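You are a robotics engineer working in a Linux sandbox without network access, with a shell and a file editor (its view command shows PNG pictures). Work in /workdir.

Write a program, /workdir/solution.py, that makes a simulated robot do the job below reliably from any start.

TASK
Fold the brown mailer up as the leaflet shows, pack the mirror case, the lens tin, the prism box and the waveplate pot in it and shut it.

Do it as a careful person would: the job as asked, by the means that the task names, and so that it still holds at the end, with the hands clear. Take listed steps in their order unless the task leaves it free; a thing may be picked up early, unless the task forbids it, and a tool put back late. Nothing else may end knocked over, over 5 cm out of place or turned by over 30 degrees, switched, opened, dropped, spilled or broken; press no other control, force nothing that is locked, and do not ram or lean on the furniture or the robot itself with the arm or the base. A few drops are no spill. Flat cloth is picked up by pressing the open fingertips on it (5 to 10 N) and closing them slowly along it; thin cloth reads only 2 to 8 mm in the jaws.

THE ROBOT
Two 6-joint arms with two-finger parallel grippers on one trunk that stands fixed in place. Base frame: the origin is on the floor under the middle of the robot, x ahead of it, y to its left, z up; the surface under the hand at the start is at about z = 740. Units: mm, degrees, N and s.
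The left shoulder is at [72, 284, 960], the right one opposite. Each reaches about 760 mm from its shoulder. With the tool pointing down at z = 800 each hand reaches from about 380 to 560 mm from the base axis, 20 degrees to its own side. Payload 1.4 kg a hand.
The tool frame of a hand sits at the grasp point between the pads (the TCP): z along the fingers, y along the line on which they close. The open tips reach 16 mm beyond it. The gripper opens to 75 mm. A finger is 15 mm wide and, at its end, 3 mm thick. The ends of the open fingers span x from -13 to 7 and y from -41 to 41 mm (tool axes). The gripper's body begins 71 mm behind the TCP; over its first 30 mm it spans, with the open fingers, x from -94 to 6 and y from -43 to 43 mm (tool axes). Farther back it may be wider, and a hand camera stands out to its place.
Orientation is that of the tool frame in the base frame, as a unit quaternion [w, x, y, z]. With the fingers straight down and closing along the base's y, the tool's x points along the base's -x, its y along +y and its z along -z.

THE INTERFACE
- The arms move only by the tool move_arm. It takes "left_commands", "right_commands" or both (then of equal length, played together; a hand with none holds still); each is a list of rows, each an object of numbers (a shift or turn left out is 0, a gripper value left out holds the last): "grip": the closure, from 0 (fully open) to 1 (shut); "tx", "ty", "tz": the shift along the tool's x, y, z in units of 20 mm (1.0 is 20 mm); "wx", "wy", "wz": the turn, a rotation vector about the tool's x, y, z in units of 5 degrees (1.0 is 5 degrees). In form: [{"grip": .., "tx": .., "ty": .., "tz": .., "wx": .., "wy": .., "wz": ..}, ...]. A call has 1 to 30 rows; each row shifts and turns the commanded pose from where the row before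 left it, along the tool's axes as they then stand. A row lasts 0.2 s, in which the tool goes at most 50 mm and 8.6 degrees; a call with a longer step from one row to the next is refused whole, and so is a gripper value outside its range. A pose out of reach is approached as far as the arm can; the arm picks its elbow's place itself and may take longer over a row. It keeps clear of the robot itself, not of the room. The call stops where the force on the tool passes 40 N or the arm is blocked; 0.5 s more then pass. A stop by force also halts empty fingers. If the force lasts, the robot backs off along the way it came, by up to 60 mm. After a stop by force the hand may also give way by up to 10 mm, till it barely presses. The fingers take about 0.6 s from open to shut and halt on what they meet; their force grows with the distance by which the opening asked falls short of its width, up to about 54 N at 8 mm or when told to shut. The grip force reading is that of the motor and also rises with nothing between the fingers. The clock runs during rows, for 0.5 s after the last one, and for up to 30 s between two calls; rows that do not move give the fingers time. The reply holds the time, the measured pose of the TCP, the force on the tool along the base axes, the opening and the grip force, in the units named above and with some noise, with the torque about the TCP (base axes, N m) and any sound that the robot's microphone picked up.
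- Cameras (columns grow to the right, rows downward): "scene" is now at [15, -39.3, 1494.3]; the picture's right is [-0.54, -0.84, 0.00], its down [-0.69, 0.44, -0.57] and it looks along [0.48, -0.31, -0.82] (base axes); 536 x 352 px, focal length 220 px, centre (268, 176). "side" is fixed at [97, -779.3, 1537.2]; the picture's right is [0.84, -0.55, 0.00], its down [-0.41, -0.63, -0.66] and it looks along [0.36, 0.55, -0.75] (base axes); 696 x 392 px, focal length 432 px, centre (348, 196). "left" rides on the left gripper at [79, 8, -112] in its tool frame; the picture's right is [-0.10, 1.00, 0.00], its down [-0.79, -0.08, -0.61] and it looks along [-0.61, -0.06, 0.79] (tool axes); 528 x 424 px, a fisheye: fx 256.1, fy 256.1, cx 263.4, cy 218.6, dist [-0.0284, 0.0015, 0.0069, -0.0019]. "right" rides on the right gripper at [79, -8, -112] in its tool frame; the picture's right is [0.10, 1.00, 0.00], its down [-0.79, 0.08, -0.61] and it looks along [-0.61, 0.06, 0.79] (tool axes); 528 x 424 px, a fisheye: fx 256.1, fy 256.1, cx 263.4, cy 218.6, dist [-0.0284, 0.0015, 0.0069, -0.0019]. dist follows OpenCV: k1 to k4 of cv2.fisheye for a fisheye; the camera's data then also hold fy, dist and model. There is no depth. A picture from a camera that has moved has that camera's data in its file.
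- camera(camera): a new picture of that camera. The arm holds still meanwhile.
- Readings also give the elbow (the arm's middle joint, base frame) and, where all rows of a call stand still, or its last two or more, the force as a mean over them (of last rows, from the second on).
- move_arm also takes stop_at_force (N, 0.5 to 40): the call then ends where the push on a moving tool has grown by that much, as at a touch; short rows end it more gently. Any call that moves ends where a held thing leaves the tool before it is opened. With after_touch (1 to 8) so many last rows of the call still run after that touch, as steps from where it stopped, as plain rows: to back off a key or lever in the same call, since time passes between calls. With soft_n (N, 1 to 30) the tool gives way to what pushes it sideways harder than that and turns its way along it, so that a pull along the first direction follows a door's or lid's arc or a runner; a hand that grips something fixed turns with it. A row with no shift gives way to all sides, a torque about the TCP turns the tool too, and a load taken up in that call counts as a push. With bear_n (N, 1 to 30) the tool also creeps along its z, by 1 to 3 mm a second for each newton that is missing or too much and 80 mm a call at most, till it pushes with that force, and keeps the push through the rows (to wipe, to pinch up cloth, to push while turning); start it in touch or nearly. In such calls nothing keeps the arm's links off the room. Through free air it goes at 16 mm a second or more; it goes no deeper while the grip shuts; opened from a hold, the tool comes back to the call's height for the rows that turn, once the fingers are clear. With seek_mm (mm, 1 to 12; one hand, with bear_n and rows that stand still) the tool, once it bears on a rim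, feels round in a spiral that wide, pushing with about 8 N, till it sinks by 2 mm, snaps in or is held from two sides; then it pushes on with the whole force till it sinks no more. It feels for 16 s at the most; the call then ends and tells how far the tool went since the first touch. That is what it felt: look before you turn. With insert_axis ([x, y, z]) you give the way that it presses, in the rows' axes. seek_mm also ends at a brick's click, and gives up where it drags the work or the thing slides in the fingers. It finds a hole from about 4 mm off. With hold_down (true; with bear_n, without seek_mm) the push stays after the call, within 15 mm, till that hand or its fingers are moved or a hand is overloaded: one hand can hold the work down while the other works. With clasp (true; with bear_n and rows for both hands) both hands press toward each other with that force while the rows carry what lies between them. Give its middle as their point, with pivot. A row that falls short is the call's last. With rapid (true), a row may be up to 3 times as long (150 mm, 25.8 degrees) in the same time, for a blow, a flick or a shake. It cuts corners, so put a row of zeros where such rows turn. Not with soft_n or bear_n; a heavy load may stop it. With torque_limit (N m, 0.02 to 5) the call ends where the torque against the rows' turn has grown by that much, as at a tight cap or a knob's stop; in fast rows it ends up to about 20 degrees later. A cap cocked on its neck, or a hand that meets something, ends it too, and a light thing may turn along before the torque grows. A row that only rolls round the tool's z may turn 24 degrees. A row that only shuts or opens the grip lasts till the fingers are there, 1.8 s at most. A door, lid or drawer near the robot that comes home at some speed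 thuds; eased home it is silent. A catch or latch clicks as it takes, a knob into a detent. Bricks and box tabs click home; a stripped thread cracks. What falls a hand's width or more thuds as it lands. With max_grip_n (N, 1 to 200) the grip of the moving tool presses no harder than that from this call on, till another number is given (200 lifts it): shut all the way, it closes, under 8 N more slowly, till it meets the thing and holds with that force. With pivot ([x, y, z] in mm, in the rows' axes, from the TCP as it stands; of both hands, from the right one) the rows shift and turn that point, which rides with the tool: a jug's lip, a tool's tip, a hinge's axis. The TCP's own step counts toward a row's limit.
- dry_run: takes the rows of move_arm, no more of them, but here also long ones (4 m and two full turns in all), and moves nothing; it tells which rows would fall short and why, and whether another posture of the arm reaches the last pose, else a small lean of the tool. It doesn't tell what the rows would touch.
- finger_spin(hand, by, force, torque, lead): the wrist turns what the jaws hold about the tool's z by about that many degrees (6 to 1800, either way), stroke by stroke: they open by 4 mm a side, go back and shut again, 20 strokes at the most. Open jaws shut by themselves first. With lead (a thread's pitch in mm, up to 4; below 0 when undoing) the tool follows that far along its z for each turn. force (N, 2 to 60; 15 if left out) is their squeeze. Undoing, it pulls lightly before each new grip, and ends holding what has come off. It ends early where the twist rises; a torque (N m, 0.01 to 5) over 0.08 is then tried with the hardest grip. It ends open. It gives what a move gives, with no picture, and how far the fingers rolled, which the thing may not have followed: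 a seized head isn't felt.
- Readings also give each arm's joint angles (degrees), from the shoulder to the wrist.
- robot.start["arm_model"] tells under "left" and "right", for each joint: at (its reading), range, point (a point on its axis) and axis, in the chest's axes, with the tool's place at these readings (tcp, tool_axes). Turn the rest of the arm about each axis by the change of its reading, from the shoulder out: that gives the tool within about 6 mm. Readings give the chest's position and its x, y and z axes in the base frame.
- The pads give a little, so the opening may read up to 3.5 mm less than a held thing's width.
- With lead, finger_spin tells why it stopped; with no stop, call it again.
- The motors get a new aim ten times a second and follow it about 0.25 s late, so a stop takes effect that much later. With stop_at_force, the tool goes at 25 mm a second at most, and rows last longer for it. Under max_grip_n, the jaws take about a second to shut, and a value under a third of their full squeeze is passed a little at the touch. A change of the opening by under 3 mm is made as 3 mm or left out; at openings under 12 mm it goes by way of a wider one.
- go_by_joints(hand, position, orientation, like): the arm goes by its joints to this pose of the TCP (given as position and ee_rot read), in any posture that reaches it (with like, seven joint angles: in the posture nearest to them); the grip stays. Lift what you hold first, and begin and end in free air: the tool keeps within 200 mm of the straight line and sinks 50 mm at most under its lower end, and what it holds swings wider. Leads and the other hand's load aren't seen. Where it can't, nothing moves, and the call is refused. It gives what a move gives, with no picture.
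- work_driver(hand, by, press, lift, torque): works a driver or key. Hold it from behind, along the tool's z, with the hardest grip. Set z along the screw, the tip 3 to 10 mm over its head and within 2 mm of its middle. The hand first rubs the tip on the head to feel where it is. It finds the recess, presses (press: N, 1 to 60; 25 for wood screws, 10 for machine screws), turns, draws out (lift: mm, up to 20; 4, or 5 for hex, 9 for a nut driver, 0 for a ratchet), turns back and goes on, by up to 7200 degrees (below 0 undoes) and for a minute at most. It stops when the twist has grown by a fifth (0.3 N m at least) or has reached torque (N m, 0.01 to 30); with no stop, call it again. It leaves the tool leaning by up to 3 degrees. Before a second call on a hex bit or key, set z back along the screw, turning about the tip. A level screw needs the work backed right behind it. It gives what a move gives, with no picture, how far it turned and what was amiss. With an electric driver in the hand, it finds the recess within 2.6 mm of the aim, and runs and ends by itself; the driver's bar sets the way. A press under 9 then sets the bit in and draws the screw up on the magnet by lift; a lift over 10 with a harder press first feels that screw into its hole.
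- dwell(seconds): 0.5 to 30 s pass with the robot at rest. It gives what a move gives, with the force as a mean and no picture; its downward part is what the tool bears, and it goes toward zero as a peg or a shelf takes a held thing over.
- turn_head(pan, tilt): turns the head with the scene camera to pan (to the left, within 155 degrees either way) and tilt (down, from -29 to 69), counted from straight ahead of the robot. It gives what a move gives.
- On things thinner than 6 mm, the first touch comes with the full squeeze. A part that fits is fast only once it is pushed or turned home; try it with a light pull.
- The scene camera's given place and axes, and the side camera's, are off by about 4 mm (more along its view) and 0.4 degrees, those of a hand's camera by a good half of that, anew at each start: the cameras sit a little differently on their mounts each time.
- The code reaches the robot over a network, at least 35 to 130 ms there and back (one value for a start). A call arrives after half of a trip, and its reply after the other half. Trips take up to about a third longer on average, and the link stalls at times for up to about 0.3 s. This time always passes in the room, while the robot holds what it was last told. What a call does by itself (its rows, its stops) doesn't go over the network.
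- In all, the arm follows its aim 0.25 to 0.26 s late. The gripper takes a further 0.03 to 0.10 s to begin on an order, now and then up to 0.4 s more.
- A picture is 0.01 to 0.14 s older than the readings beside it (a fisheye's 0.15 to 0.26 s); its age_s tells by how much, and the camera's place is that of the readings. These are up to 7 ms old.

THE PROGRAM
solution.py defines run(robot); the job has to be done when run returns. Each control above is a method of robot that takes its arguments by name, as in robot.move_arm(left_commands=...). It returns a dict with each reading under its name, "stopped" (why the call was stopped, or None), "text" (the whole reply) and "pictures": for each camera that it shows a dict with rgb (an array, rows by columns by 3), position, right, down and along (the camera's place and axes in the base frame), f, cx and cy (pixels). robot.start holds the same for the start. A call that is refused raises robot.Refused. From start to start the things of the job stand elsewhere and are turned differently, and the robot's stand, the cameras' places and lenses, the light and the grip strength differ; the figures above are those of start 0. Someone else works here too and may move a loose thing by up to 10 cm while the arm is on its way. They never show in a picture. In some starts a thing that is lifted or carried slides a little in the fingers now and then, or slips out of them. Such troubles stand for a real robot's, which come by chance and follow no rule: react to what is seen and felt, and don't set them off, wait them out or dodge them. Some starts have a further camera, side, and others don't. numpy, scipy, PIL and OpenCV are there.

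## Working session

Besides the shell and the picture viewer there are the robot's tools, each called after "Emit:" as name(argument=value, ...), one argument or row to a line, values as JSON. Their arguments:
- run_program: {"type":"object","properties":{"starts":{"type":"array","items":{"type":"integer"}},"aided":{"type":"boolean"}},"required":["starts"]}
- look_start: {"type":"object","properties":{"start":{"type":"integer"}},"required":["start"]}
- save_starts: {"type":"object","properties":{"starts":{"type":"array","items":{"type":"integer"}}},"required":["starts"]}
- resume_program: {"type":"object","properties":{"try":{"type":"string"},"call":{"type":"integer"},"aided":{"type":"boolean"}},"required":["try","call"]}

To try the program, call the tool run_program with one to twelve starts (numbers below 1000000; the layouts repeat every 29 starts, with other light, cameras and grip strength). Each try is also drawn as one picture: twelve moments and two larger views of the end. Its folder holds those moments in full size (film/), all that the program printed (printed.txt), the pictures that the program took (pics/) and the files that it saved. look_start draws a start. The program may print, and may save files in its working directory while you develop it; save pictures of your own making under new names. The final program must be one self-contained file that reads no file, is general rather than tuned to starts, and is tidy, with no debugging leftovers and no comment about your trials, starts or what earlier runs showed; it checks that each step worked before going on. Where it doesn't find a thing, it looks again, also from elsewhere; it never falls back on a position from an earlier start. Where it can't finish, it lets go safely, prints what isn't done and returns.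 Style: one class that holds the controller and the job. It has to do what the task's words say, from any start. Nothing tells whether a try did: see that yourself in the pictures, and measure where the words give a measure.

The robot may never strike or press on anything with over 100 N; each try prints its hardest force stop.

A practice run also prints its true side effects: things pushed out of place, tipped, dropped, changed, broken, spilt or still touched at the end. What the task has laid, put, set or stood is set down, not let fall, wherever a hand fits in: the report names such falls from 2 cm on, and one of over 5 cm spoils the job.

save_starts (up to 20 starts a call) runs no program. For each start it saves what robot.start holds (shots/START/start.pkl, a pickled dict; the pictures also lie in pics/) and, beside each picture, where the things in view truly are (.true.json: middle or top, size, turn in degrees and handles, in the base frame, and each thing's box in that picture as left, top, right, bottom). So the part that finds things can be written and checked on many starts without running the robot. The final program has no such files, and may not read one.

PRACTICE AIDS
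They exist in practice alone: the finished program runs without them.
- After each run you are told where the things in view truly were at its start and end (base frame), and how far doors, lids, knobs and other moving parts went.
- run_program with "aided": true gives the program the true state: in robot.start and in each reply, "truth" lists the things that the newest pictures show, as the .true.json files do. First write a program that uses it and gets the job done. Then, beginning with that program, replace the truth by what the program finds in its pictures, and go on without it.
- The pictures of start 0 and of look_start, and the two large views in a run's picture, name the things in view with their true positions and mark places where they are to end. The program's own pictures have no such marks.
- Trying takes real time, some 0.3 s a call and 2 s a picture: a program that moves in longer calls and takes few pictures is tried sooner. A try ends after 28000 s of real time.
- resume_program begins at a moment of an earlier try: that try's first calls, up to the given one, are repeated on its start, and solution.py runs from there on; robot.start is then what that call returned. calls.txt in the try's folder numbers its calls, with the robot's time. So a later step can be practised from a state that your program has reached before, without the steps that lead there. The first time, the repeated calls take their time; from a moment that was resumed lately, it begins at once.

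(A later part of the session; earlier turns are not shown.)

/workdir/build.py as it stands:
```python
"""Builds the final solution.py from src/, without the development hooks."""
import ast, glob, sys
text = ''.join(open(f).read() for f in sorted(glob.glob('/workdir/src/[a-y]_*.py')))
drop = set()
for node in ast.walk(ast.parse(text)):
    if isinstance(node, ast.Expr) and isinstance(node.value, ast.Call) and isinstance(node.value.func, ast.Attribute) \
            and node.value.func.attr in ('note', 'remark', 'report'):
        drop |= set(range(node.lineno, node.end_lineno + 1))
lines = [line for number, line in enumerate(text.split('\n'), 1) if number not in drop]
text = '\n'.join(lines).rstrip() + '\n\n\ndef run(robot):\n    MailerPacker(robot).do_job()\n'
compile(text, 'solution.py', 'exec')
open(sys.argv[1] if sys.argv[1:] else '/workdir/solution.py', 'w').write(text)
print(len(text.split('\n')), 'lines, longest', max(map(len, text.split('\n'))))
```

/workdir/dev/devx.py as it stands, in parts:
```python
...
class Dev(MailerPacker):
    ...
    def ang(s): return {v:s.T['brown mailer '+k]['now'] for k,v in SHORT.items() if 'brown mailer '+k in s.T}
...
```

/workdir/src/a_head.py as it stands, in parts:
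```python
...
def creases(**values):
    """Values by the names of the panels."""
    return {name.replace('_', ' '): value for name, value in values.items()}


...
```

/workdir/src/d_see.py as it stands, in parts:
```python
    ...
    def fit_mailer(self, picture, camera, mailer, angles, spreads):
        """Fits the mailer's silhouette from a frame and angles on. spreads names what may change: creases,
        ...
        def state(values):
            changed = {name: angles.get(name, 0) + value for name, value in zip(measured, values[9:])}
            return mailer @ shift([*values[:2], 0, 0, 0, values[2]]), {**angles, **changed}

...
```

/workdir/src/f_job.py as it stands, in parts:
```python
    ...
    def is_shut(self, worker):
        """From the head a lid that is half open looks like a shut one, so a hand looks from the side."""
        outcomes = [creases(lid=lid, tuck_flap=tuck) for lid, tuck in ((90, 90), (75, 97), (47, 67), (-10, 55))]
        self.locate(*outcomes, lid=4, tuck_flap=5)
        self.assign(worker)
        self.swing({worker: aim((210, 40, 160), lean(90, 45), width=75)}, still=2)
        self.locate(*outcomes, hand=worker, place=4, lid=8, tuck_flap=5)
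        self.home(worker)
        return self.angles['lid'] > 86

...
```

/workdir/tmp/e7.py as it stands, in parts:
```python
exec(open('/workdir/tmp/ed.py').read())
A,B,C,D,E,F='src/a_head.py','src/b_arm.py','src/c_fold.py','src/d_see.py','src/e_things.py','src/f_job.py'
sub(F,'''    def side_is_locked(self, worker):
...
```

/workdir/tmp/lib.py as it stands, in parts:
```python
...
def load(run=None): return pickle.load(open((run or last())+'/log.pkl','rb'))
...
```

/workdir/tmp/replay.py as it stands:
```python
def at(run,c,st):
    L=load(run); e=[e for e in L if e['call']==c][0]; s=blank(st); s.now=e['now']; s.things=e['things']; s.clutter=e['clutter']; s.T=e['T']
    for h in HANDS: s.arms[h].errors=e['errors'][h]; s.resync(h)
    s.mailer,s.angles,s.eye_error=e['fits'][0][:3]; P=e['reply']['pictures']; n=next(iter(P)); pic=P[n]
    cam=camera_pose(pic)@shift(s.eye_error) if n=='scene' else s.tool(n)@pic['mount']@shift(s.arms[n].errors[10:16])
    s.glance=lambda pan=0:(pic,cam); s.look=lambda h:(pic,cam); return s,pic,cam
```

```bash
cd /workdir && python3 - <<'E'
p='src/f_job.py'; t=open(p).read()
old="""        outcomes = [creases(lid=lid, tuck_flap=tuck) for lid, tuck in ((90, 90), (75, 97), (47, 67), (-10, 55))]
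"""
new="""        outcomes = [creases(lid=lid, tuck_flap=tuck)
                    for lid, tuck in ((90, 90), (75, 97), (47, 67), (25, 60), (-10, 55))]
"""
assert old in t; open(p,'w').write(t.replace(old,new))
E
cat > tmp/t12.py <<'E'
exec(open('/workdir/tmp/lib.py').read()); exec(open('/workdir/tmp/replay.py').read())
cases=[]
for run in sorted(glob.glob('/workdir/runs/09[34]*')+glob.glob('/workdir/runs/08[136]*')):
    if not os.path.exists(run+'/20.pkl'): continue
    L=load(run); cs=[e['call'] for e in L if 'fits' in e and 'left' in e['reply'].get('pictures',{})]
    cases+=[(run.split('/')[-1],c,24) for c in cs]
for run,c,st in cases:
    s,pic,cam=at('/workdir/runs/'+run,c,st); s.tabs={'left':2,'right':2}
    fs=[s.fit_mailer(pic,cam,s.mailer,{**s.angles,'lid':lid,'tuck flap':tk},{'place':4,'lid':8,'tuck flap':5}) for lid,tk in ((90,90),(75,97),(47,67),(25,60),(-10,55))]
    b=min(fs,key=lambda f:f.wrong)
    print(run,c,s.ang().get('LID'),'->',round(b.state[1]['lid']),[round(f.wrong) for f in fs],flush=True)
E
time python3 tmp/t12.py
```

```text
081_start108 493 90.9 -> 90 [829, 857, 4290, 4613, 8929]
081_start200 499 90.8 -> 90 [880, 1019, 5131, 4511, 8742]
081_start201 461 90.8 -> 90 [651, 664, 5138, 4182, 8211]
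081_start203 492 90.8 -> 90 [1313, 1336, 5909, 4971, 9364]
081_start204 514 90.8 -> 90 [955, 976, 5085, 4554, 9162]
081_start205 508 90.9 -> 90 [3617, 3639, 7014, 7499, 14409]
081_start206 514 90.8 -> 88 [644, 629, 923, 4290, 8715]
081_start207 478 90.8 -> 90 [1315, 1316, 3986, 4948, 8954]
081_start208 485 90.9 -> 90 [970, 1011, 4009, 5013, 8846]
083_start209 608 86.2 -> 90 [670, 673, 4181, 4290, 9121]
083_start209 646 91.0 -> 90 [851, 1007, 4142, 4558, 9580]
083_start213 581 90.8 -> 90 [511, 525, 1135, 4194, 7508]
083_start214 593 70.6 -> 74 [810, 791, 1881, 6321, 7078]
083_start214 631 91.0 -> 90 [882, 894, 5443, 4591, 7642]
083_start216 624 90.9 -> 90 [1285, 1318, 4678, 5068, 9920]
086_start217 695 90.8 -> 90 [660, 677, 4851, 4222, 7565]
086_start218 701 27.7 -> 30 [4360, 4381, 3146, 1865, 3979]
086_start218 735 90.9 -> 90 [985, 1008, 3652, 4651, 8444]
086_start219 661 91.2 -> 90 [1079, 1122, 3814, 4607, 9200]
086_start220 633 22.2 -> 30 [5752, 6320, 4151, 2383, 3512]
086_start220 668 91.4 -> 91 [1239, 1271, 6550, 6687, 12012]
086_start221 689 64.7 -> 67 [3725, 547, 866, 3204, 8984]
086_start221 723 90.9 -> 90 [666, 678, 4186, 4421, 9293]
086_start222 609 90.8 -> 90 [1726, 1764, 4838, 5687, 10818]
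086_start222 646 91.0 -> 90 [1821, 1856, 5062, 5750, 10580]
086_start223 589 90.8 -> 90 [1383, 1407, 5219, 5514, 9609]
086_start223 626 91.0 -> 88 [1691, 1635, 5066, 5338, 9921]
093_start0 652 90.9 -> 90 [1261, 1325, 4317, 5236, 9063]
093_start12 654 90.9 -> 90 [614, 644, 4618, 4063, 7979]
093_start17 670 90.9 -> 90 [971, 1029, 4524, 4949, 9463]
093_start2 671 90.8 -> 90 [3874, 3887, 6960, 7553, 14890]
093_start22 705 90.9 -> 90 [1041, 1043, 4981, 5003, 9866]
094_start12 792 90.8 -> 90 [701, 731, 3518, 4317, 8347]
094_start22 745 90.8 -> 90 [1147, 1155, 4513, 4910, 8651]
094_start3 775 29.6 -> 32 [3587, 5016, 3789, 2547, 2789]
094_start3 813 29.5 -> 33 [3031, 3995, 3253, 1696, 3506]
094_start9 696 90.8 -> 90 [3470, 3488, 6110, 7269, 11637]
real	1m30.669s
user	2m42.903s
sys	0m1.237s
```

```bash
cd /workdir && python3 build.py && cp solution.py old/final_095.py && rm -rf old/src_095 && cp -r src old/src_095 && python3 - <<'E'
import ast,re
t=open('solution.py').read(); tree=ast.parse(t)
names=[n.name for n in ast.walk(tree) if isinstance(n,(ast.FunctionDef,ast.ClassDef))]
names+=[x.id for n in tree.body if isinstance(n,ast.Assign) for tg in n.targets for x in ast.walk(tg) if isinstance(x,ast.Name)]
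for n in names:
    if len(re.findall(r'\b'+n+r'\b',t))<2: print('unused',n)
for a in set(re.findall(r'self\.(\w+) =',t)):
    if len(re.findall(r'self\.'+a+r'\b',t))<2: print('unused attr',a)
for f in ast.walk(tree):
    if isinstance(f,ast.FunctionDef):
        st={x.id for x in ast.walk(f) if isinstance(x,ast.Name) and isinstance(x.ctx,ast.Store)}|{a.arg for a in f.args.args}
        ld={x.id for x in ast.walk(f) if isinstance(x,ast.Name) and isinstance(x.ctx,ast.Load)}
        u=st-ld-{'_','self'}
        if u: print(f.name,u)
print([n.name for n in tree.body if isinstance(n,ast.ClassDef)], re.findall(r'note|remark|report|truth|open\(|pickle',t))
E
```

```text
1924 lines, longest 120
unused run
unused __init__
['MailerPacker'] []
```

Emit:
run_program(
  starts=[330,331,332,333,334,335,336,337,338,339],
)

```text
start 330: the program ran to its end; ended at 1084 s after 522 calls; force stops 0; side effects: none; picture: runs/095_start330/film.png
truly, at the start (base frame, mm): brown mailer middle [533.0, -39.0, 741.0], turned 110.0 degrees; mirror case middle [454.0, 286.0, 749.0], turned -77.0 degrees; brown mailer inside top [530.0, -41.0, 743.0], turned 110.0 degrees; lens tin middle [548.0, 246.0, 749.0], turned 105.0 degrees; prism box middle [360.0, -413.0, 749.0], turned 36.0 degrees; waveplate pot middle [549.0, -420.0, 749.0], turned -77.0 degrees; brown mailer left lid wing middle [392.0, -221.0, 741.0], turned to 0.0 degrees (shut 90.0, open 0.0); brown mailer tuck flap middle [264.0, -139.0, 741.0], turned to -0.0 degrees (shut 90.0, open 0.0); brown mailer lid middle [351.0, -107.0, 741.0], turned to 0.0 degrees (shut 90.0, open 0.0); brown mailer left back ear middle [490.0, -199.0, 741.0], turned to 0.0 degrees (shut 90.0, open 0.0); brown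 mailer back wall middle [441.0, -73.0, 741.0], turned to -0.0 degrees (shut 90.0, open 0.0); brown mailer right lid wing middle [308.0, 6.0, 741.0], turned to 0.0 degrees (shut 90.0, open 0.0); brown mailer right back ear middle [396.0, 53.0, 741.0], turned to 0.0 degrees (shut 90.0, open 0.0); brown mailer right inner wall middle [460.0, 157.0, 741.0], turned to 0.0 degrees (shut 90.0, open 0.0); brown mailer left outer wall middle [582.0, -170.0, 741.0], turned to 0.0 degrees (shut 90.0, open 0.0); brown mailer right wall top middle [472.0, 125.0, 741.0], turned to 0.0 degrees (shut 90.0, open 0.0)
truly, at the end (base frame, mm): brown mailer middle [383.0, 3.0, 741.0], turned -89.0 degrees; mirror case middle [419.0, -28.0, 752.0], turned -89.0 degrees; brown mailer inside top [387.0, 3.0, 743.0], turned -89.0 degrees; lens tin middle [418.0, 33.0, 752.0], turned 112.0 degrees; prism box middle [361.0, 37.0, 752.0], turned 3.0 degrees; waveplate pot middle [360.0, -27.0, 752.0], turned -61.0 degrees; brown mailer left wall top middle [380.0, 108.0, 805.0], turned to 86.5 degrees (shut 90.0, open 0.0); brown mailer left front ear middle [343.0, 107.0, 772.0], turned to 89.6 degrees (shut 90.0, open 0.0); brown mailer right wall top middle [385.0, -102.0, 804.0], turned to 93.8 degrees (shut 90.0, open 0.0); brown mailer left outer wall middle [380.0, 111.0, 773.0], turned to 89.6 degrees (shut 90.0, open 0.0); brown mailer right front ear middle [348.0, -103.0, 772.0], turned to 89.6 degrees (shut 90.0, open 0.0); brown mailer left inner wall middle [380.0, 104.0, 774.0], turned to 92.9 degrees (shut 90.0, open 0.0); brown mailer right outer wall middle [385.0, -106.0, 773.0], turned to 89.6 degrees (shut 90.0, open 0.0); brown mailer left lid wing middle [380.0,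 98.0, 779.0], turned to 94.5 degrees (shut 90.0, open 0.0)
truly, parts that move: brown mailer left lid wing turns from 90 (shut) to 0 (open) degrees: 0 at the start, -0.7 to 172 on the way, 94.5 at the end; brown mailer tuck flap turns from 90 (shut) to 0 (open) degrees: -0 at the start, -1.3 to 114.4 on the way, 88.8 at the end; brown mailer lid turns from 90 (shut) to 0 (open) degrees: 0 at the start, -37.8 to 90.8 on the way, 90.8 at the end; brown mailer left back ear turns from 90 (shut) to 0 (open) degrees: 0 at the start, -25.3 to 144.4 on the way, 89.6 at the end; brown mailer back wall turns from 90 (shut) to 0 (open) degrees: -0 at the start, -0.1 to 146.7 on the way, 91.2 at the end; brown mailer right lid wing turns from 90 (shut) to 0 (open) degrees: 0 at the start, -1 to 172 on the way, 93.9 at the end; brown mailer right back ear turns from 90 (shut) to 0 (open) degrees: 0 at the start, -25.3 to 148.9 on the way, 89.6 at the end; brown mailer right inner wall turns from 90 (shut) to 0 (open) degrees: 0 at the start, -1.6 to 110 on the way, 85.5 at the end
The mailer is folded, packed and shut.

start 331: the program ran to its end; ended at 1055 s after 497 calls; force stops 0; side effects: none; picture: runs/095_start331/film.png
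truly, at the start (base frame, mm): brown mailer middle [439.0, 67.0, 741.0], turned -72.0 degrees; mirror case middle [642.0, 506.0, 749.0], turned 175.0 degrees; brown mailer inside top [443.0, 68.0, 743.0], turned -72.0 degrees; lens tin middle [539.0, 325.0, 749.0], turned 98.0 degrees; prism box middle [532.0, -348.0, 749.0], turned 117.0 degrees; waveplate pot middle [330.0, -178.0, 749.0], turned -56.0 degrees; brown mailer right front ear middle [390.0, -91.0, 741.0], turned to -0.0 degrees (shut 90.0, open 0.0); brown mailer front wall middle [346.0, 36.0, 741.0], turned to 0.0 degrees (shut 90.0, open 0.0); brown mailer right outer wall middle [483.0, -66.0, 741.0], turned to 0.0 degrees (shut 90.0, open 0.0); brown mailer right wall top middle [494.0, -99.0, 741.0], turned to 0.0 degrees (shut 90.0, open 0.0); brown mailer left front ear middle [305.0, 165.0, 741.0], turned to -0.0 degrees (shut 90.0, open 0.0); brown mailer right inner wall middle [505.0, -132.0, 741.0], turned to 0.0 degrees (shut 90.0, open 0.0); brown mailer left inner wall middle [374.0, 266.0, 741.0], turned to 0.0 degrees (shut 90.0, open 0.0); brown mailer left wall top middle [384.0, 233.0, 741.0], turned to 0.0 degrees (shut 90.0, open 0.0); brown mailer left outer wall middle [395.0, 200.0, 741.0], turned to 0.0 degrees (shut 90.0, open 0.0); brown mailer right back ear middle [573.0, -31.0, 741.0], turned to 0.0 degrees (shut 90.0, open 0.0)
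truly, at the end (base frame, mm): brown mailer middle [383.0, 0.0, 741.0], turned -91.0 degrees; mirror case middle [420.0, -31.0, 752.0], turned 179.0 degrees; brown mailer inside top [387.0, 0.0, 743.0], turned -91.0 degrees; lens tin middle [424.0, 30.0, 752.0], turned 97.0 degrees; prism box middle [361.0, 32.0, 752.0], turned -179.0 degrees; waveplate pot middle [359.0, -31.0, 752.0], turned -79.0 degrees; brown mailer left wall top middle [384.0, 105.0, 804.0], turned to 94.1 degrees (shut 90.0, open 0.0); brown mailer right wall top middle [382.0, -105.0, 805.0], turned to 81.3 degrees (shut 90.0, open 0.0); brown mailer left front ear middle [347.0, 105.0, 772.0], turned to 89.6 degrees (shut 90.0, open 0.0); brown mailer right front ear middle [345.0, -105.0, 772.0], turned to 89.6 degrees (shut 90.0, open 0.0); brown mailer left outer wall middle [384.0, 108.0, 773.0], turned to 89.6 degrees (shut 90.0, open 0.0); brown mailer right outer wall middle [382.0, -109.0, 773.0], turned to 89.6 degrees (shut 90.0, open 0.0)
truly, parts that move: brown mailer right front ear turns from 90 (shut) to 0 (open) degrees: -0 at the start, -23.8 to 150.7 on the way, 89.6 at the end; brown mailer front wall turns from 90 (shut) to 0 (open) degrees: 0 at the start, 0 to 145 on the way, 89.2 at the end; brown mailer right outer wall turns from 90 (shut) to 0 (open) degrees: 0 at the start, 0 to 90.4 on the way, 89.6 at the end; brown mailer right wall top turns from 90 (shut) to 0 (open) degrees: 0 at the start, 0 to 97.9 on the way, 81.3 at the end; brown mailer left front ear turns from 90 (shut) to 0 (open) degrees: -0 at the start, -23.8 to 151.1 on the way, 89.6 at the end; brown mailer right inner wall turns from 90 (shut) to 0 (open) degrees: 0 at the start, 0 to 109.1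 on the way, 98 at the end; brown mailer left inner wall turns from 90 (shut) to 0 (open) degrees: 0 at the start, -1.5 to 105.9 on the way, 85.2 at the end; brown mailer left wall top turns from 90 (shut) to 0 (open) degrees: 0 at the start, -1.6 to 98.2 on the way, 94.1 at the end
The mailer is folded, packed and shut.

start 332: the program ran to its end; ended at 1046 s after 497 calls; force stops 0; side effects: none; picture: runs/095_start332/film.png
truly, at the start (base frame, mm): brown mailer middle [471.0, -135.0, 741.0], turned -110.0 degrees; mirror case middle [508.0, 185.0, 749.0], turned 147.0 degrees; brown mailer inside top [475.0, -137.0, 743.0], turned -110.0 degrees; lens tin middle [411.0, 215.0, 749.0], turned -9.0 degrees; prism box middle [419.0, -436.0, 749.0], turned 35.0 degrees; waveplate pot middle [568.0, -432.0, 749.0], turned 151.0 degrees; brown mailer left front ear middle [426.0, 24.0, 741.0], turned to -0.0 degrees (shut 90.0, open 0.0); brown mailer front wall middle [379.0, -102.0, 741.0], turned to 0.0 degrees (shut 90.0, open 0.0); brown mailer right front ear middle [334.0, -229.0, 741.0], turned to -0.0 degrees (shut 90.0, open 0.0); brown mailer right wall top middle [411.0, -300.0, 741.0], turned to 0.0 degrees (shut 90.0, open 0.0); brown mailer right inner wall middle [400.0, -332.0, 741.0], turned to 0.0 degrees (shut 90.0, open 0.0); brown mailer right outer wall middle [423.0, -267.0, 741.0], turned to 0.0 degrees (shut 90.0, open 0.0); brown mailer left outer wall middle [518.0, -4.0, 741.0], turned to 0.0 degrees (shut 90.0, open 0.0); brown mailer left wall top middle [530.0, 29.0, 741.0], turned to 0.0 degrees (shut 90.0, open 0.0); brown mailer right back ear middle [516.0, -295.0, 741.0], turned to 0.0 degrees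 (shut 90.0, open 0.0); brown mailer left inner wall middle [542.0, 61.0, 741.0], turned to 0.0 degrees (shut 90.0, open 0.0)
truly, at the end (base frame, mm): brown mailer middle [380.0, 5.0, 741.0], turned -90.0 degrees; mirror case middle [417.0, -27.0, 752.0], turned 178.0 degrees; brown mailer inside top [384.0, 5.0, 743.0], turned -90.0 degrees; lens tin middle [418.0, 35.0, 752.0], turned 5.0 degrees; prism box middle [358.0, 36.0, 752.0], turned 0.0 degrees; waveplate pot middle [356.0, -26.0, 752.0], turned 167.0 degrees; brown mailer left wall top middle [380.0, 110.0, 804.0], turned to 91.1 degrees (shut 90.0, open 0.0); brown mailer left front ear middle [343.0, 110.0, 772.0], turned to 89.6 degrees (shut 90.0, open 0.0); brown mailer right wall top middle [380.0, -101.0, 805.0], turned to 83.4 degrees (shut 90.0, open 0.0); brown mailer left outer wall middle [380.0, 113.0, 773.0], turned to 89.6 degrees (shut 90.0, open 0.0); brown mailer left inner wall middle [380.0, 106.0, 773.0], turned to 88.2 degrees (shut 90.0, open 0.0); brown mailer left lid wing middle [380.0, 100.0, 779.0], turned to 93.5 degrees (shut 90.0, open 0.0); brown mailer right outer wall middle [380.0, -104.0, 773.0], turned to 89.6 degrees (shut 90.0, open 0.0)
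truly, parts that move: brown mailer left front ear turns from 90 (shut) to 0 (open) degrees: -0 at the start, -23.3 to 152.7 on the way, 89.6 at the end; brown mailer front wall turns from 90 (shut) to 0 (open) degrees: 0 at the start, 0 to 144.8 on the way, 89.2 at the end; brown mailer right front ear turns from 90 (shut) to 0 (open) degrees: -0 at the start, -23.3 to 150.4 on the way, 89.6 at the end; brown mailer right wall top turns from 90 (shut) to 0 (open) degrees: 0 at the start, -1.6 to 98.2 on the way, 83.4 at the end; brown mailer right inner wall turns from 90 (shut) to 0 (open) degrees: 0 at the start, -1.5 to 107.7 on the way, 95.9 at the end; brown mailer right outer wall turns from 90 (shut) to 0 (open) degrees: 0 at the start, -0.1 to 90.4 on the way, 89.6 at the end; brown mailer left outer wall turns from 90 (shut) to 0 (open) degrees: 0 at the start, 0 to 90.1 on the way, 89.6 at the end; brown mailer left wall top turns from 90 (shut) to 0 (open) degrees: 0 at the start, 0 to 98.1 on the way, 91.1 at the end
The mailer is folded, packed and shut.

start 333: the program ran to its end; ended at 1038 s after 492 calls; force stops 0; side effects: none; picture: runs/095_start333/film.png
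truly, at the start (base frame, mm): brown mailer middle [361.0, -73.0, 741.0], turned -87.0 degrees; mirror case middle [383.0, 287.0, 749.0], turned 171.0 degrees; brown mailer inside top [365.0, -73.0, 743.0], turned -87.0 degrees; lens tin middle [254.0, 229.0, 749.0], turned -18.0 degrees; prism box middle [434.0, -528.0, 749.0], turned -136.0 degrees; waveplate pot middle [348.0, -389.0, 749.0], turned -166.0 degrees; brown mailer left front ear middle [258.0, 57.0, 741.0], turned to -0.0 degrees (shut 90.0, open 0.0); brown mailer right inner wall middle [371.0, -282.0, 741.0], turned to 0.0 degrees (shut 90.0, open 0.0); brown mailer right wall top middle [369.0, -248.0, 741.0], turned to 0.0 degrees (shut 90.0, open 0.0); brown mailer left outer wall middle [354.0, 67.0, 741.0], turned to 0.0 degrees (shut 90.0, open 0.0); brown mailer left wall top middle [353.0, 102.0, 741.0], turned to 0.0 degrees (shut 90.0, open 0.0); brown mailer right outer wall middle [367.0, -213.0, 741.0], turned to 0.0 degrees (shut 90.0, open 0.0); brown mailer left inner wall middle [351.0, 136.0, 741.0], turned to 0.0 degrees (shut 90.0, open 0.0); brown mailer right front ear middle [270.0, -212.0, 741.0], turned to -0.0 degrees (shut 90.0, open 0.0); brown mailer front wall middle [263.0, -78.0, 741.0], turned to 0.0 degrees (shut 90.0, open 0.0); brown mailer right back ear middle [464.0, -203.0, 741.0], turned to 0.0 degrees (shut 90.0, open 0.0)
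truly, at the end (base frame, mm): brown mailer middle [377.0, 0.0, 741.0], turned -90.0 degrees; mirror case middle [415.0, -32.0, 752.0], turned -179.0 degrees; brown mailer inside top [381.0, 0.0, 743.0], turned -90.0 degrees; lens tin middle [418.0, 29.0, 752.0], turned 62.0 degrees; prism box middle [354.0, 33.0, 752.0], turned -179.0 degrees; waveplate pot middle [356.0, -28.0, 752.0], turned -147.0 degrees; brown mailer left wall top middle [377.0, 105.0, 804.0], turned to 93.7 degrees (shut 90.0, open 0.0); brown mailer right wall top middle [377.0, -106.0, 804.0], turned to 92.5 degrees (shut 90.0, open 0.0); brown mailer left front ear middle [340.0, 105.0, 772.0], turned to 89.6 degrees (shut 90.0, open 0.0); brown mailer right front ear middle [340.0, -105.0, 772.0], turned to 89.6 degrees (shut 90.0, open 0.0); brown mailer left outer wall middle [377.0, 108.0, 773.0], turned to 89.6 degrees (shut 90.0, open 0.0); brown mailer right outer wall middle [377.0, -109.0, 773.0], turned to 89.6 degrees (shut 90.0, open 0.0); brown mailer left inner wall middle [377.0, 101.0, 773.0], turned to 85.6 degrees (shut 90.0, open 0.0); brown mailer right inner wall middle [377.0, -102.0, 773.0], turned to 86.8 degrees (shut 90.0, open 0.0)
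truly, parts that move: brown mailer left front ear turns from 90 (shut) to 0 (open) degrees: -0 at the start, -19.1 to 153.3 on the way, 89.6 at the end; brown mailer right inner wall turns from 90 (shut) to 0 (open) degrees: 0 at the start, 0 to 109.7 on the way, 86.8 at the end; brown mailer right wall top turns from 90 (shut) to 0 (open) degrees: 0 at the start, 0 to 97.9 on the way, 92.5 at the end; brown mailer left outer wall turns from 90 (shut) to 0 (open) degrees: 0 at the start, 0 to 90.4 on the way, 89.6 at the end; brown mailer left wall top turns from 90 (shut) to 0 (open) degrees: 0 at the start, -1.3 to 98.2 on the way, 93.7 at the end; brown mailer right outer wall turns from 90 (shut) to 0 (open) degrees: 0 at the start, 0 to 90.2 on the way, 89.6 at the end; brown mailer left inner wall turns from 90 (shut) to 0 (open) degrees: 0 at the start, -1.3 to 106.1 on the way, 85.6 at the end; brown mailer right front ear turns from 90 (shut) to 0 (open) degrees: -0 at the start, -19.1 to 151.4 on the way, 89.6 at the end
The mailer is folded, packed and shut.

start 334: the program ran to its end; ended at 997 s after 469 calls; force stops 0; side effects: none; picture: runs/095_start334/film.png
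truly, at the start (base frame, mm): brown mailer middle [349.0, 90.0, 741.0], turned -150.0 degrees; mirror case middle [260.0, 483.0, 749.0], turned -171.0 degrees; brown mailer inside top [351.0, 87.0, 743.0], turned -150.0 degrees; lens tin middle [407.0, 419.0, 749.0], turned 56.0 degrees; prism box middle [356.0, -328.0, 749.0], turned 31.0 degrees; waveplate pot middle [327.0, -242.0, 749.0], turned -72.0 degrees; brown mailer right back ear middle [280.0, -60.0, 741.0], turned to 0.0 degrees (shut 90.0, open 0.0); brown mailer right outer wall middle [227.0, 21.0, 741.0], turned to -0.0 degrees (shut 90.0, open 0.0); brown mailer right wall top middle [197.0, 4.0, 741.0], turned to -0.0 degrees (shut 90.0, open 0.0); brown mailer right inner wall middle [167.0, -13.0, 741.0], turned to -0.0 degrees (shut 90.0, open 0.0); brown mailer front wall middle [301.0, 175.0, 741.0], turned to 0.0 degrees (shut 90.0, open 0.0); brown mailer left front ear middle [418.0, 241.0, 741.0], turned to -0.0 degrees (shut 90.0, open 0.0); brown mailer right lid wing middle [341.0, -140.0, 741.0], turned to 0.0 degrees (shut 90.0, open 0.0); brown mailer back wall middle [397.0, 5.0, 741.0], turned to -0.0 degrees (shut 90.0, open 0.0); brown mailer right front ear middle [184.0, 108.0, 741.0], turned to -0.0 degrees (shut 90.0, open 0.0); brown mailer lid middle [445.0, -79.0, 741.0], turned to 0.0 degrees (shut 90.0, open 0.0)
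truly, at the end (base frame, mm): brown mailer middle [381.0, 1.0, 741.0], turned -89.0 degrees; mirror case middle [418.0, -31.0, 752.0], turned 91.0 degrees; brown mailer inside top [385.0, 1.0, 743.0], turned -89.0 degrees; prism box middle [362.0, 34.0, 752.0], turned 1.0 degrees; waveplate pot middle [361.0, -29.0, 752.0], turned -81.0 degrees; brown mailer left wall top middle [380.0, 106.0, 804.0], turned to 93.1 degrees (shut 90.0, open 0.0); brown mailer right wall top middle [382.0, -105.0, 804.0], turned to 93.8 degrees (shut 90.0, open 0.0); brown mailer left front ear middle [343.0, 105.0, 772.0], turned to 89.6 degrees (shut 90.0, open 0.0); brown mailer right front ear middle [345.0, -105.0, 772.0], turned to 89.6 degrees (shut 90.0, open 0.0); brown mailer left outer wall middle [380.0, 109.0, 773.0], turned to 89.6 degrees (shut 90.0, open 0.0); brown mailer right outer wall middle [382.0, -108.0, 773.0], turned to 89.6 degrees (shut 90.0, open 0.0); brown mailer left inner wall middle [380.0, 102.0, 773.0], turned to 86.3 degrees (shut 90.0, open 0.0)
truly, parts that move: brown mailer right back ear turns from 90 (shut) to 0 (open) degrees: 0 at the start, -23.9 to 145.4 on the way, 89.6 at the end; brown mailer right outer wall turns from 90 (shut) to 0 (open) degrees: -0 at the start, -0 to 90.4 on the way, 89.6 at the end; brown mailer right wall top turns from 90 (shut) to 0 (open) degrees: -0 at the start, -1.2 to 98.2 on the way, 93.8 at the end; brown mailer right inner wall turns from 90 (shut) to 0 (open) degrees: -0 at the start, -1.2 to 105.8 on the way, 85.5 at the end; brown mailer front wall turns from 90 (shut) to 0 (open) degrees: 0 at the start, 0 to 146.8 on the way, 89.2 at the end; brown mailer left front ear turns from 90 (shut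) to 0 (open) degrees: -0 at the start, -27.9 to 152.9 on the way, 89.6 at the end; brown mailer right lid wing turns from 90 (shut) to 0 (open) degrees: 0 at the start, -0.1 to 172 on the way, 94.8 at the end; brown mailer back wall turns from 90 (shut) to 0 (open) degrees: -0 at the start, -0 to 146.2 on the way, 91.2 at the end
The mailer is folded, packed and shut.

start 335: the program ran to its end; ended at 1064 s after 534 calls; force stops 0; side effects: none; picture: runs/095_start335/film.png
truly, at the start (base frame, mm): brown mailer middle [521.0, -100.0, 741.0], turned 131.0 degrees; mirror case middle [517.0, 205.0, 749.0], turned 67.0 degrees; brown mailer inside top [518.0, -103.0, 743.0], turned 131.0 degrees; lens tin middle [419.0, 303.0, 749.0], turned -155.0 degrees; prism box middle [378.0, -418.0, 749.0], turned -179.0 degrees; waveplate pot middle [542.0, -377.0, 749.0], turned -74.0 degrees; brown mailer right inner wall middle [383.0, 58.0, 741.0], turned to 0.0 degrees (shut 90.0, open 0.0); brown mailer right wall top middle [406.0, 32.0, 741.0], turned to 0.0 degrees (shut 90.0, open 0.0); brown mailer right outer wall middle [429.0, 5.0, 741.0], turned to 0.0 degrees (shut 90.0, open 0.0); brown mailer right back ear middle [359.0, -62.0, 741.0], turned to 0.0 degrees (shut 90.0, open 0.0); brown mailer tuck flap middle [304.0, -289.0, 741.0], turned to -0.0 degrees (shut 90.0, open 0.0); brown mailer lid middle [374.0, -228.0, 741.0], turned to 0.0 degrees (shut 90.0, open 0.0); brown mailer right lid wing middle [294.0, -138.0, 741.0], turned to 0.0 degrees (shut 90.0, open 0.0); brown mailer right front ear middle [505.0, 65.0, 741.0], turned to -0.0 degrees (shut 90.0, open 0.0); brown mailer back wall middle [447.0, -165.0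, 741.0], turned to -0.0 degrees (shut 90.0, open 0.0); brown mailer left lid wing middle [452.0, -320.0, 741.0], turned to 0.0 degrees (shut 90.0, open 0.0)
truly, at the end (base frame, mm): brown mailer middle [377.0, 16.0, 741.0], turned -91.0 degrees; mirror case middle [414.0, -20.0, 752.0], turned 88.0 degrees; brown mailer inside top [381.0, 16.0, 743.0], turned -91.0 degrees; lens tin middle [418.0, 42.0, 752.0], turned -157.0 degrees; prism box middle [362.0, 49.0, 752.0], turned -180.0 degrees; waveplate pot middle [354.0, -14.0, 752.0], turned -65.0 degrees; brown mailer left wall top middle [379.0, 121.0, 804.0], turned to 93.4 degrees (shut 90.0, open 0.0); brown mailer left front ear middle [342.0, 121.0, 772.0], turned to 89.6 degrees (shut 90.0, open 0.0); brown mailer left outer wall middle [379.0, 124.0, 773.0], turned to 89.6 degrees (shut 90.0, open 0.0); brown mailer left inner wall middle [379.0, 117.0, 773.0], turned to 86.0 degrees (shut 90.0, open 0.0); brown mailer left lid wing middle [378.0, 111.0, 779.0], turned to 95.3 degrees (shut 90.0, open 0.0); brown mailer right wall top middle [376.0, -89.0, 804.0], turned to 94.9 degrees (shut 90.0, open 0.0); brown mailer left back ear middle [415.0, 120.0, 771.0], turned to 89.6 degrees (shut 90.0, open 0.0); brown mailer right front ear middle [339.0, -89.0, 772.0], turned to 89.6 degrees (shut 90.0, open 0.0)
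truly, parts that move: brown mailer right inner wall turns from 90 (shut) to 0 (open) degrees: 0 at the start, -1.6 to 110.6 on the way, 85.5 at the end; brown mailer right wall top turns from 90 (shut) to 0 (open) degrees: 0 at the start, -1.6 to 98.2 on the way, 94.9 at the end; brown mailer right outer wall turns from 90 (shut) to 0 (open) degrees: 0 at the start, 0 to 90 on the way, 89.6 at the end; brown mailer right back ear turns from 90 (shut) to 0 (open) degrees: 0 at the start, -25.9 to 146.1 on the way, 89.6 at the end; brown mailer tuck flap turns from 90 (shut) to 0 (open) degrees: -0 at the start, -1.1 to 129.8 on the way, 88.8 at the end; brown mailer lid turns from 90 (shut) to 0 (open) degrees: 0 at the start, -35.4 to 90.9 on the way, 90.8 at the end; brown mailer right lid wing turns from 90 (shut) to 0 (open) degrees: 0 at the start, -0.5 to 172 on the way, 94.8 at the end; brown mailer right front ear turns from 90 (shut) to 0 (open) degrees: -0 at the start, -22.6 to 150 on the way, 89.6 at the end
The mailer is folded, packed and shut.

start 336: the program ran to its end; ended at 1122 s after 544 calls; force stops 0; side effects: none; picture: runs/095_start336/film.png
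truly, at the start (base frame, mm): brown mailer middle [387.0, -51.0, 741.0], turned -102.0 degrees; mirror case middle [407.0, 279.0, 749.0], turned -20.0 degrees; brown mailer inside top [391.0, -52.0, 743.0], turned -102.0 degrees; lens tin middle [580.0, 131.0, 749.0], turned -86.0 degrees; prism box middle [534.0, -320.0, 749.0], turned -11.0 degrees; waveplate pot middle [546.0, -396.0, 749.0], turned 139.0 degrees; brown mailer left front ear middle [322.0, 102.0, 741.0], turned to -0.0 degrees (shut 90.0, open 0.0); brown mailer left outer wall middle [417.0, 86.0, 741.0], turned to 0.0 degrees (shut 90.0, open 0.0); brown mailer left wall top middle [425.0, 120.0, 741.0], turned to 0.0 degrees (shut 90.0, open 0.0); brown mailer left inner wall middle [432.0, 154.0, 741.0], turned to 0.0 degrees (shut 90.0, open 0.0); brown mailer front wall middle [292.0, -30.0, 741.0], turned to 0.0 degrees (shut 90.0, open 0.0); brown mailer left back ear middle [511.0, 60.0, 741.0], turned to 0.0 degrees (shut 90.0, open 0.0); brown mailer back wall middle [483.0, -72.0, 741.0], turned to -0.0 degrees (shut 90.0, open 0.0); brown mailer right inner wall middle [343.0, -255.0, 741.0], turned to 0.0 degrees (shut 90.0, open 0.0); brown mailer right front ear middle [264.0, -162.0, 741.0], turned to -0.0 degrees (shut 90.0, open 0.0); brown mailer right wall top middle [350.0, -222.0, 741.0], turned to 0.0 degrees (shut 90.0, open 0.0)
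truly, at the end (base frame, mm): brown mailer middle [384.0, 5.0, 742.0], turned -89.0 degrees; mirror case middle [421.0, -26.0, 752.0], turned 0.0 degrees; brown mailer inside top [388.0, 5.0, 743.0], turned -89.0 degrees; lens tin middle [420.0, 35.0, 752.0], turned -67.0 degrees; prism box middle [364.0, 41.0, 752.0], turned 1.0 degrees; waveplate pot middle [360.0, -25.0, 752.0], turned 141.0 degrees; brown mailer left wall top middle [383.0, 110.0, 804.0], turned to 93.5 degrees (shut 90.0, open 0.0); brown mailer left front ear middle [346.0, 110.0, 772.0], turned to 89.6 degrees (shut 90.0, open 0.0); brown mailer left outer wall middle [383.0, 113.0, 773.0], turned to 89.6 degrees (shut 90.0, open 0.0); brown mailer right wall top middle [385.0, -100.0, 804.0], turned to 94.9 degrees (shut 90.0, open 0.0); brown mailer right front ear middle [348.0, -101.0, 772.0], turned to 89.6 degrees (shut 90.0, open 0.0); brown mailer left inner wall middle [383.0, 106.0, 773.0], turned to 85.9 degrees (shut 90.0, open 0.0); brown mailer left lid wing middle [382.0, 100.0, 779.0], turned to 94.6 degrees (shut 90.0, open 0.0); brown mailer right outer wall middle [385.0, -104.0, 773.0], turned to 89.6 degrees (shut 90.0, open 0.0)
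truly, parts that move: brown mailer left front ear turns from 90 (shut) to 0 (open) degrees: -0 at the start, -22 to 153.8 on the way, 89.6 at the end; brown mailer left outer wall turns from 90 (shut) to 0 (open) degrees: 0 at the start, 0 to 90.2 on the way, 89.6 at the end; brown mailer left wall top turns from 90 (shut) to 0 (open) degrees: 0 at the start, -0.1 to 97.9 on the way, 93.5 at the end; brown mailer left inner wall turns from 90 (shut) to 0 (open) degrees: 0 at the start, 0 to 108.1 on the way, 85.9 at the end; brown mailer front wall turns from 90 (shut) to 0 (open) degrees: 0 at the start, 0 to 144.3 on the way, 89.2 at the end; brown mailer left back ear turns from 90 (shut) to 0 (open) degrees: 0 at the start, -25.2 to 147.2 on the way, 89.6 at the end; brown mailer back wall turns from 90 (shut) to 0 (open) degrees: -0 at the start, -0 to 146.6 on the way, 91.2 at the end; brown mailer right inner wall turns from 90 (shut) to 0 (open) degrees: 0 at the start, -1.5 to 111.3 on the way, 85.4 at the end
Trying to pack the waveplate pot: the waveplate pot is not in the fingers
The mailer is folded, packed and shut.

start 337: the program ran to its end; ended at 1059 s after 524 calls; force stops 0; side effects: none; picture: runs/095_start337/film.png
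truly, at the start (base frame, mm): brown mailer middle [404.0, -1.0, 741.0], turned -136.0 degrees; mirror case middle [502.0, 282.0, 749.0], turned -100.0 degrees; brown mailer inside top [407.0, -4.0, 743.0], turned -136.0 degrees; lens tin middle [655.0, 394.0, 749.0], turned 68.0 degrees; prism box middle [348.0, -338.0, 749.0], turned -42.0 degrees; waveplate pot middle [549.0, -366.0, 749.0], turned 75.0 degrees; brown mailer front wall middle [336.0, 69.0, 741.0], turned to 0.0 degrees (shut 90.0, open 0.0); brown mailer right outer wall middle [304.0, -99.0, 741.0], turned to 0.0 degrees (shut 90.0, open 0.0); brown mailer left front ear middle [433.0, 162.0, 741.0], turned to -0.0 degrees (shut 90.0, open 0.0); brown mailer right wall top middle [279.0, -123.0, 741.0], turned to 0.0 degrees (shut 90.0, open 0.0); brown mailer right inner wall middle [254.0, -147.0, 741.0], turned to 0.0 degrees (shut 90.0, open 0.0); brown mailer right back ear middle [375.0, -165.0, 741.0], turned to 0.0 degrees (shut 90.0, open 0.0); brown mailer right front ear middle [240.0, -26.0, 741.0], turned to -0.0 degrees (shut 90.0, open 0.0); brown mailer left outer wall middle [504.0, 96.0, 741.0], turned to 0.0 degrees (shut 90.0, open 0.0); brown mailer back wall middle [472.0, -72.0, 741.0], turned to -0.0 degrees (shut 90.0, open 0.0); brown mailer left wall top middle [529.0, 121.0, 741.0], turned to 0.0 degrees (shut 90.0, open 0.0)
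truly, at the end (base frame, mm): brown mailer middle [388.0, 1.0, 741.0], turned -89.0 degrees; mirror case middle [424.0, -31.0, 752.0], turned -90.0 degrees; brown mailer inside top [392.0, 1.0, 743.0], turned -89.0 degrees; lens tin middle [423.0, 30.0, 752.0], turned 58.0 degrees; prism box middle [370.0, 35.0, 752.0], turned 0.0 degrees; waveplate pot middle [365.0, -30.0, 752.0], turned 72.0 degrees; brown mailer left wall top middle [387.0, 106.0, 804.0], turned to 94.2 degrees (shut 90.0, open 0.0); brown mailer right wall top middle [390.0, -104.0, 805.0], turned to 88.0 degrees (shut 90.0, open 0.0); brown mailer left front ear middle [350.0, 106.0, 772.0], turned to 89.6 degrees (shut 90.0, open 0.0); brown mailer right front ear middle [353.0, -105.0, 772.0], turned to 89.6 degrees (shut 90.0, open 0.0); brown mailer left outer wall middle [387.0, 110.0, 773.0], turned to 89.6 degrees (shut 90.0, open 0.0); brown mailer right outer wall middle [390.0, -107.0, 773.0], turned to 89.6 degrees (shut 90.0, open 0.0)
truly, parts that move: brown mailer front wall turns from 90 (shut) to 0 (open) degrees: 0 at the start, 0 to 145.4 on the way, 89.2 at the end; brown mailer right outer wall turns from 90 (shut) to 0 (open) degrees: 0 at the start, 0 to 90.4 on the way, 89.6 at the end; brown mailer left front ear turns from 90 (shut) to 0 (open) degrees: -0 at the start, -25.1 to 153.3 on the way, 89.6 at the end; brown mailer right wall top turns from 90 (shut) to 0 (open) degrees: 0 at the start, -1.6 to 98.2 on the way, 88 at the end; brown mailer right inner wall turns from 90 (shut) to 0 (open) degrees: 0 at the start, -1.5 to 110.3 on the way, 91.4 at the end; brown mailer right back ear turns from 90 (shut) to 0 (open) degrees: 0 at the start, -27.1 to 146.5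 on the way, 89.6 at the end; brown mailer right front ear turns from 90 (shut) to 0 (open) degrees: -0 at the start, -25.1 to 151.9 on the way, 89.6 at the end; brown mailer left outer wall turns from 90 (shut) to 0 (open) degrees: 0 at the start, 0 to 90 on the way, 89.6 at the end
Trying to pack the waveplate pot: the waveplate pot is not in the fingers
The mailer is folded, packed and shut.

start 338: the program ran to its end; ended at 1080 s after 505 calls; force stops 0; side effects: none; picture: runs/095_start338/film.png
truly, at the start (base frame, mm): brown mailer middle [425.0, -120.0, 741.0], turned -41.0 degrees; mirror case middle [375.0, 221.0, 749.0], turned 93.0 degrees; brown mailer inside top [427.0, -117.0, 743.0], turned -41.0 degrees; lens tin middle [273.0, 229.0, 749.0], turned -122.0 degrees; prism box middle [358.0, -388.0, 749.0], turned -140.0 degrees; waveplate pot middle [349.0, -499.0, 749.0], turned -19.0 degrees; brown mailer left inner wall middle [266.0, 16.0, 741.0], turned to 0.0 degrees (shut 90.0, open 0.0); brown mailer left wall top middle [292.0, -6.0, 741.0], turned to 0.0 degrees (shut 90.0, open 0.0); brown mailer left outer wall middle [318.0, -29.0, 741.0], turned to 0.0 degrees (shut 90.0, open 0.0); brown mailer left back ear middle [385.0, 42.0, 741.0], turned to 0.0 degrees (shut 90.0, open 0.0); brown mailer left front ear middle [259.0, -106.0, 741.0], turned to -0.0 degrees (shut 90.0, open 0.0); brown mailer front wall middle [361.0, -194.0, 741.0], turned to 0.0 degrees (shut 90.0, open 0.0); brown mailer left lid wing middle [461.0, 108.0, 741.0], turned to 0.0 degrees (shut 90.0, open 0.0); brown mailer right front ear middle [464.0, -281.0, 741.0], turned to -0.0 degrees (shut 90.0, open 0.0); brown mailer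 back wall middle [489.0, -45.0, 741.0], turned to -0.0 degrees (shut 90.0, open 0.0); brown mailer lid middle [551.0, 28.0, 741.0], turned to 0.0 degrees (shut 90.0, open 0.0)
truly, at the end (base frame, mm): brown mailer middle [382.0, -1.0, 741.0], turned -90.0 degrees; mirror case middle [416.0, -33.0, 752.0], turned 88.0 degrees; brown mailer inside top [386.0, -1.0, 743.0], turned -90.0 degrees; lens tin middle [423.0, 28.0, 752.0], turned -116.0 degrees; prism box middle [364.0, 31.0, 752.0], turned -180.0 degrees; waveplate pot middle [359.0, -31.0, 752.0], turned 15.0 degrees; brown mailer right wall top middle [381.0, -107.0, 804.0], turned to 93.6 degrees (shut 90.0, open 0.0); brown mailer left wall top middle [383.0, 104.0, 804.0], turned to 91.0 degrees (shut 90.0, open 0.0); brown mailer right front ear middle [344.0, -106.0, 772.0], turned to 89.6 degrees (shut 90.0, open 0.0); brown mailer left front ear middle [346.0, 104.0, 772.0], turned to 89.6 degrees (shut 90.0, open 0.0); brown mailer right outer wall middle [381.0, -110.0, 773.0], turned to 89.6 degrees (shut 90.0, open 0.0); brown mailer left outer wall middle [383.0, 107.0, 773.0], turned to 89.6 degrees (shut 90.0, open 0.0); brown mailer right inner wall middle [381.0, -103.0, 773.0], turned to 85.7 degrees (shut 90.0, open 0.0)
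truly, parts that move: brown mailer left inner wall turns from 90 (shut) to 0 (open) degrees: 0 at the start, -1.2 to 109.5 on the way, 88.3 at the end; brown mailer left wall top turns from 90 (shut) to 0 (open) degrees: 0 at the start, -1.2 to 98.2 on the way, 91 at the end; brown mailer left outer wall turns from 90 (shut) to 0 (open) degrees: 0 at the start, 0 to 90 on the way, 89.6 at the end; brown mailer left back ear turns from 90 (shut) to 0 (open) degrees: 0 at the start, -23.6 to 145.8 on the way, 89.6 at the end; brown mailer left front ear turns from 90 (shut) to 0 (open) degrees: -0 at the start, -21.1 to 152.7 on the way, 89.6 at the end; brown mailer front wall turns from 90 (shut) to 0 (open) degrees: 0 at the start, 0 to 144 on the way, 89.2 at the end; brown mailer left lid wing turns from 90 (shut) to 0 (open) degrees: 0 at the start, -0.3 to 172 on the way, 94.8 at the end; brown mailer right front ear turns from 90 (shut) to 0 (open) degrees: -0 at the start, -21.1 to 152.7 on the way, 89.6 at the end
Trying to pack the lens tin: the lens tin is not in the fingers
The mailer is folded, packed and shut.

start 339: the program ran to its end; ended at 1014 s after 476 calls; force stops 0; side effects: none; picture: runs/095_start339/film.png
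truly, at the start (base frame, mm): brown mailer middle [364.0, -62.0, 741.0], turned -54.0 degrees; mirror case middle [394.0, 328.0, 749.0], turned 173.0 degrees; brown mailer inside top [367.0, -60.0, 743.0], turned -54.0 degrees; lens tin middle [286.0, 230.0, 749.0], turned -67.0 degrees; prism box middle [385.0, -384.0, 749.0], turned 19.0 degrees; waveplate pot middle [467.0, -535.0, 749.0], turned 10.0 degrees; brown mailer left outer wall middle [281.0, 51.0, 741.0], turned to 0.0 degrees (shut 90.0, open 0.0); brown mailer left wall top middle [261.0, 79.0, 741.0], turned to 0.0 degrees (shut 90.0, open 0.0); brown mailer left inner wall middle [240.0, 106.0, 741.0], turned to 0.0 degrees (shut 90.0, open 0.0); brown mailer right front ear middle [365.0, -228.0, 741.0], turned to -0.0 degrees (shut 90.0, open 0.0); brown mailer left front ear middle [206.0, -11.0, 741.0], turned to -0.0 degrees (shut 90.0, open 0.0); brown mailer left back ear middle [362.0, 104.0, 741.0], turned to 0.0 degrees (shut 90.0, open 0.0); brown mailer front wall middle [285.0, -120.0, 741.0], turned to 0.0 degrees (shut 90.0, open 0.0); brown mailer right outer wall middle [447.0, -175.0, 741.0], turned to 0.0 degrees (shut 90.0, open 0.0); brown mailer right wall top middle [467.0, -203.0, 741.0], turned to 0.0 degrees (shut 90.0, open 0.0); brown mailer right inner wall middle [487.0, -231.0, 741.0], turned to 0.0 degrees (shut 90.0, open 0.0)
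truly, at the end (base frame, mm): brown mailer middle [383.0, -2.0, 741.0], turned -91.0 degrees; mirror case middle [420.0, -33.0, 752.0], turned 179.0 degrees; brown mailer inside top [387.0, -2.0, 743.0], turned -91.0 degrees; lens tin middle [424.0, 28.0, 752.0], turned -19.0 degrees; prism box middle [366.0, 32.0, 752.0], turned 0.0 degrees; waveplate pot middle [358.0, -32.0, 752.0], turned 40.0 degrees; brown mailer right wall top middle [382.0, -107.0, 804.0], turned to 94.9 degrees (shut 90.0, open 0.0); brown mailer left wall top middle [384.0, 104.0, 804.0], turned to 93.6 degrees (shut 90.0, open 0.0); brown mailer right front ear middle [345.0, -106.0, 772.0], turned to 89.6 degrees (shut 90.0, open 0.0); brown mailer left front ear middle [347.0, 104.0, 772.0], turned to 89.6 degrees (shut 90.0, open 0.0); brown mailer right outer wall middle [382.0, -110.0, 773.0], turned to 89.6 degrees (shut 90.0, open 0.0); brown mailer left outer wall middle [384.0, 107.0, 773.0], turned to 89.6 degrees (shut 90.0, open 0.0); brown mailer right inner wall middle [382.0, -103.0, 773.0], turned to 85.3 degrees (shut 90.0, open 0.0)
truly, parts that move: brown mailer left outer wall turns from 90 (shut) to 0 (open) degrees: 0 at the start, 0 to 90 on the way, 89.6 at the end; brown mailer left wall top turns from 90 (shut) to 0 (open) degrees: 0 at the start, -1.2 to 98.2 on the way, 93.6 at the end; brown mailer left inner wall turns from 90 (shut) to 0 (open) degrees: 0 at the start, -1.2 to 111.1 on the way, 85.7 at the end; brown mailer right front ear turns from 90 (shut) to 0 (open) degrees: -0 at the start, -20.4 to 152.7 on the way, 89.6 at the end; brown mailer left front ear turns from 90 (shut) to 0 (open) degrees: -0 at the start, -20.4 to 151.4 on the way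, 89.6 at the end; brown mailer left back ear turns from 90 (shut) to 0 (open) degrees: 0 at the start, -26.3 to 147.7 on the way, 89.6 at the end; brown mailer front wall turns from 90 (shut) to 0 (open) degrees: 0 at the start, 0 to 143.7 on the way, 89.2 at the end; brown mailer right outer wall turns from 90 (shut) to 0 (open) degrees: 0 at the start, 0 to 90 on the way, 89.6 at the end
The mailer is folded, packed and shut.
```

```bash
cd /workdir && cat tmp/ends.py && python3 tmp/ends.py 095 && cat tmp/empt.py
```

```text
exec(open('/workdir/tmp/lib.py').read())
a,b=[],[]
for run in sorted(glob.glob(f'/workdir/runs/{sys.argv[1]}_*')):
    fs=sorted(glob.glob(run+'/pics/*_left.png'),key=lambda f:int(os.path.basename(f).split('_')[0]))
    for f,o in ((fs[-2],a),(fs[-1],b)):
        im=bright(cv2.imread(f)[...,::-1]).copy(); cv2.putText(im,run[-3:],(8,40),0,1.3,(255,255,0),3); o.append(im)
sheet(a[:5]+b[:5]+a[5:]+b[5:],5,330)
exec(open('/workdir/tmp/lib.py').read())
for d in sys.argv[1:]:
    run='/workdir/runs/'+d; L=load(run); t=open(run+'/notes.txt').read()
    for m in re.finditer(r'the (\w+ \w+) is not in the fingers #(\d+)',t):
        name,c=m[1],int(m[2]); print(d,name,c)
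        for e in L:
            if c-3<=e['call']<=c+1:
                T=e['T'].get(name,{}); print('  ',e['call'],e['name'],[(round(e['now'][h+'_width'],1),round(e['now'][h+'_finger_force'])) for h in HANDS],T.get('centre'),T.get('yaw'),T.get('tilt'),e['reply'].get('stopped'),re.findall('heard: (.*)',e['reply']['text']))
```

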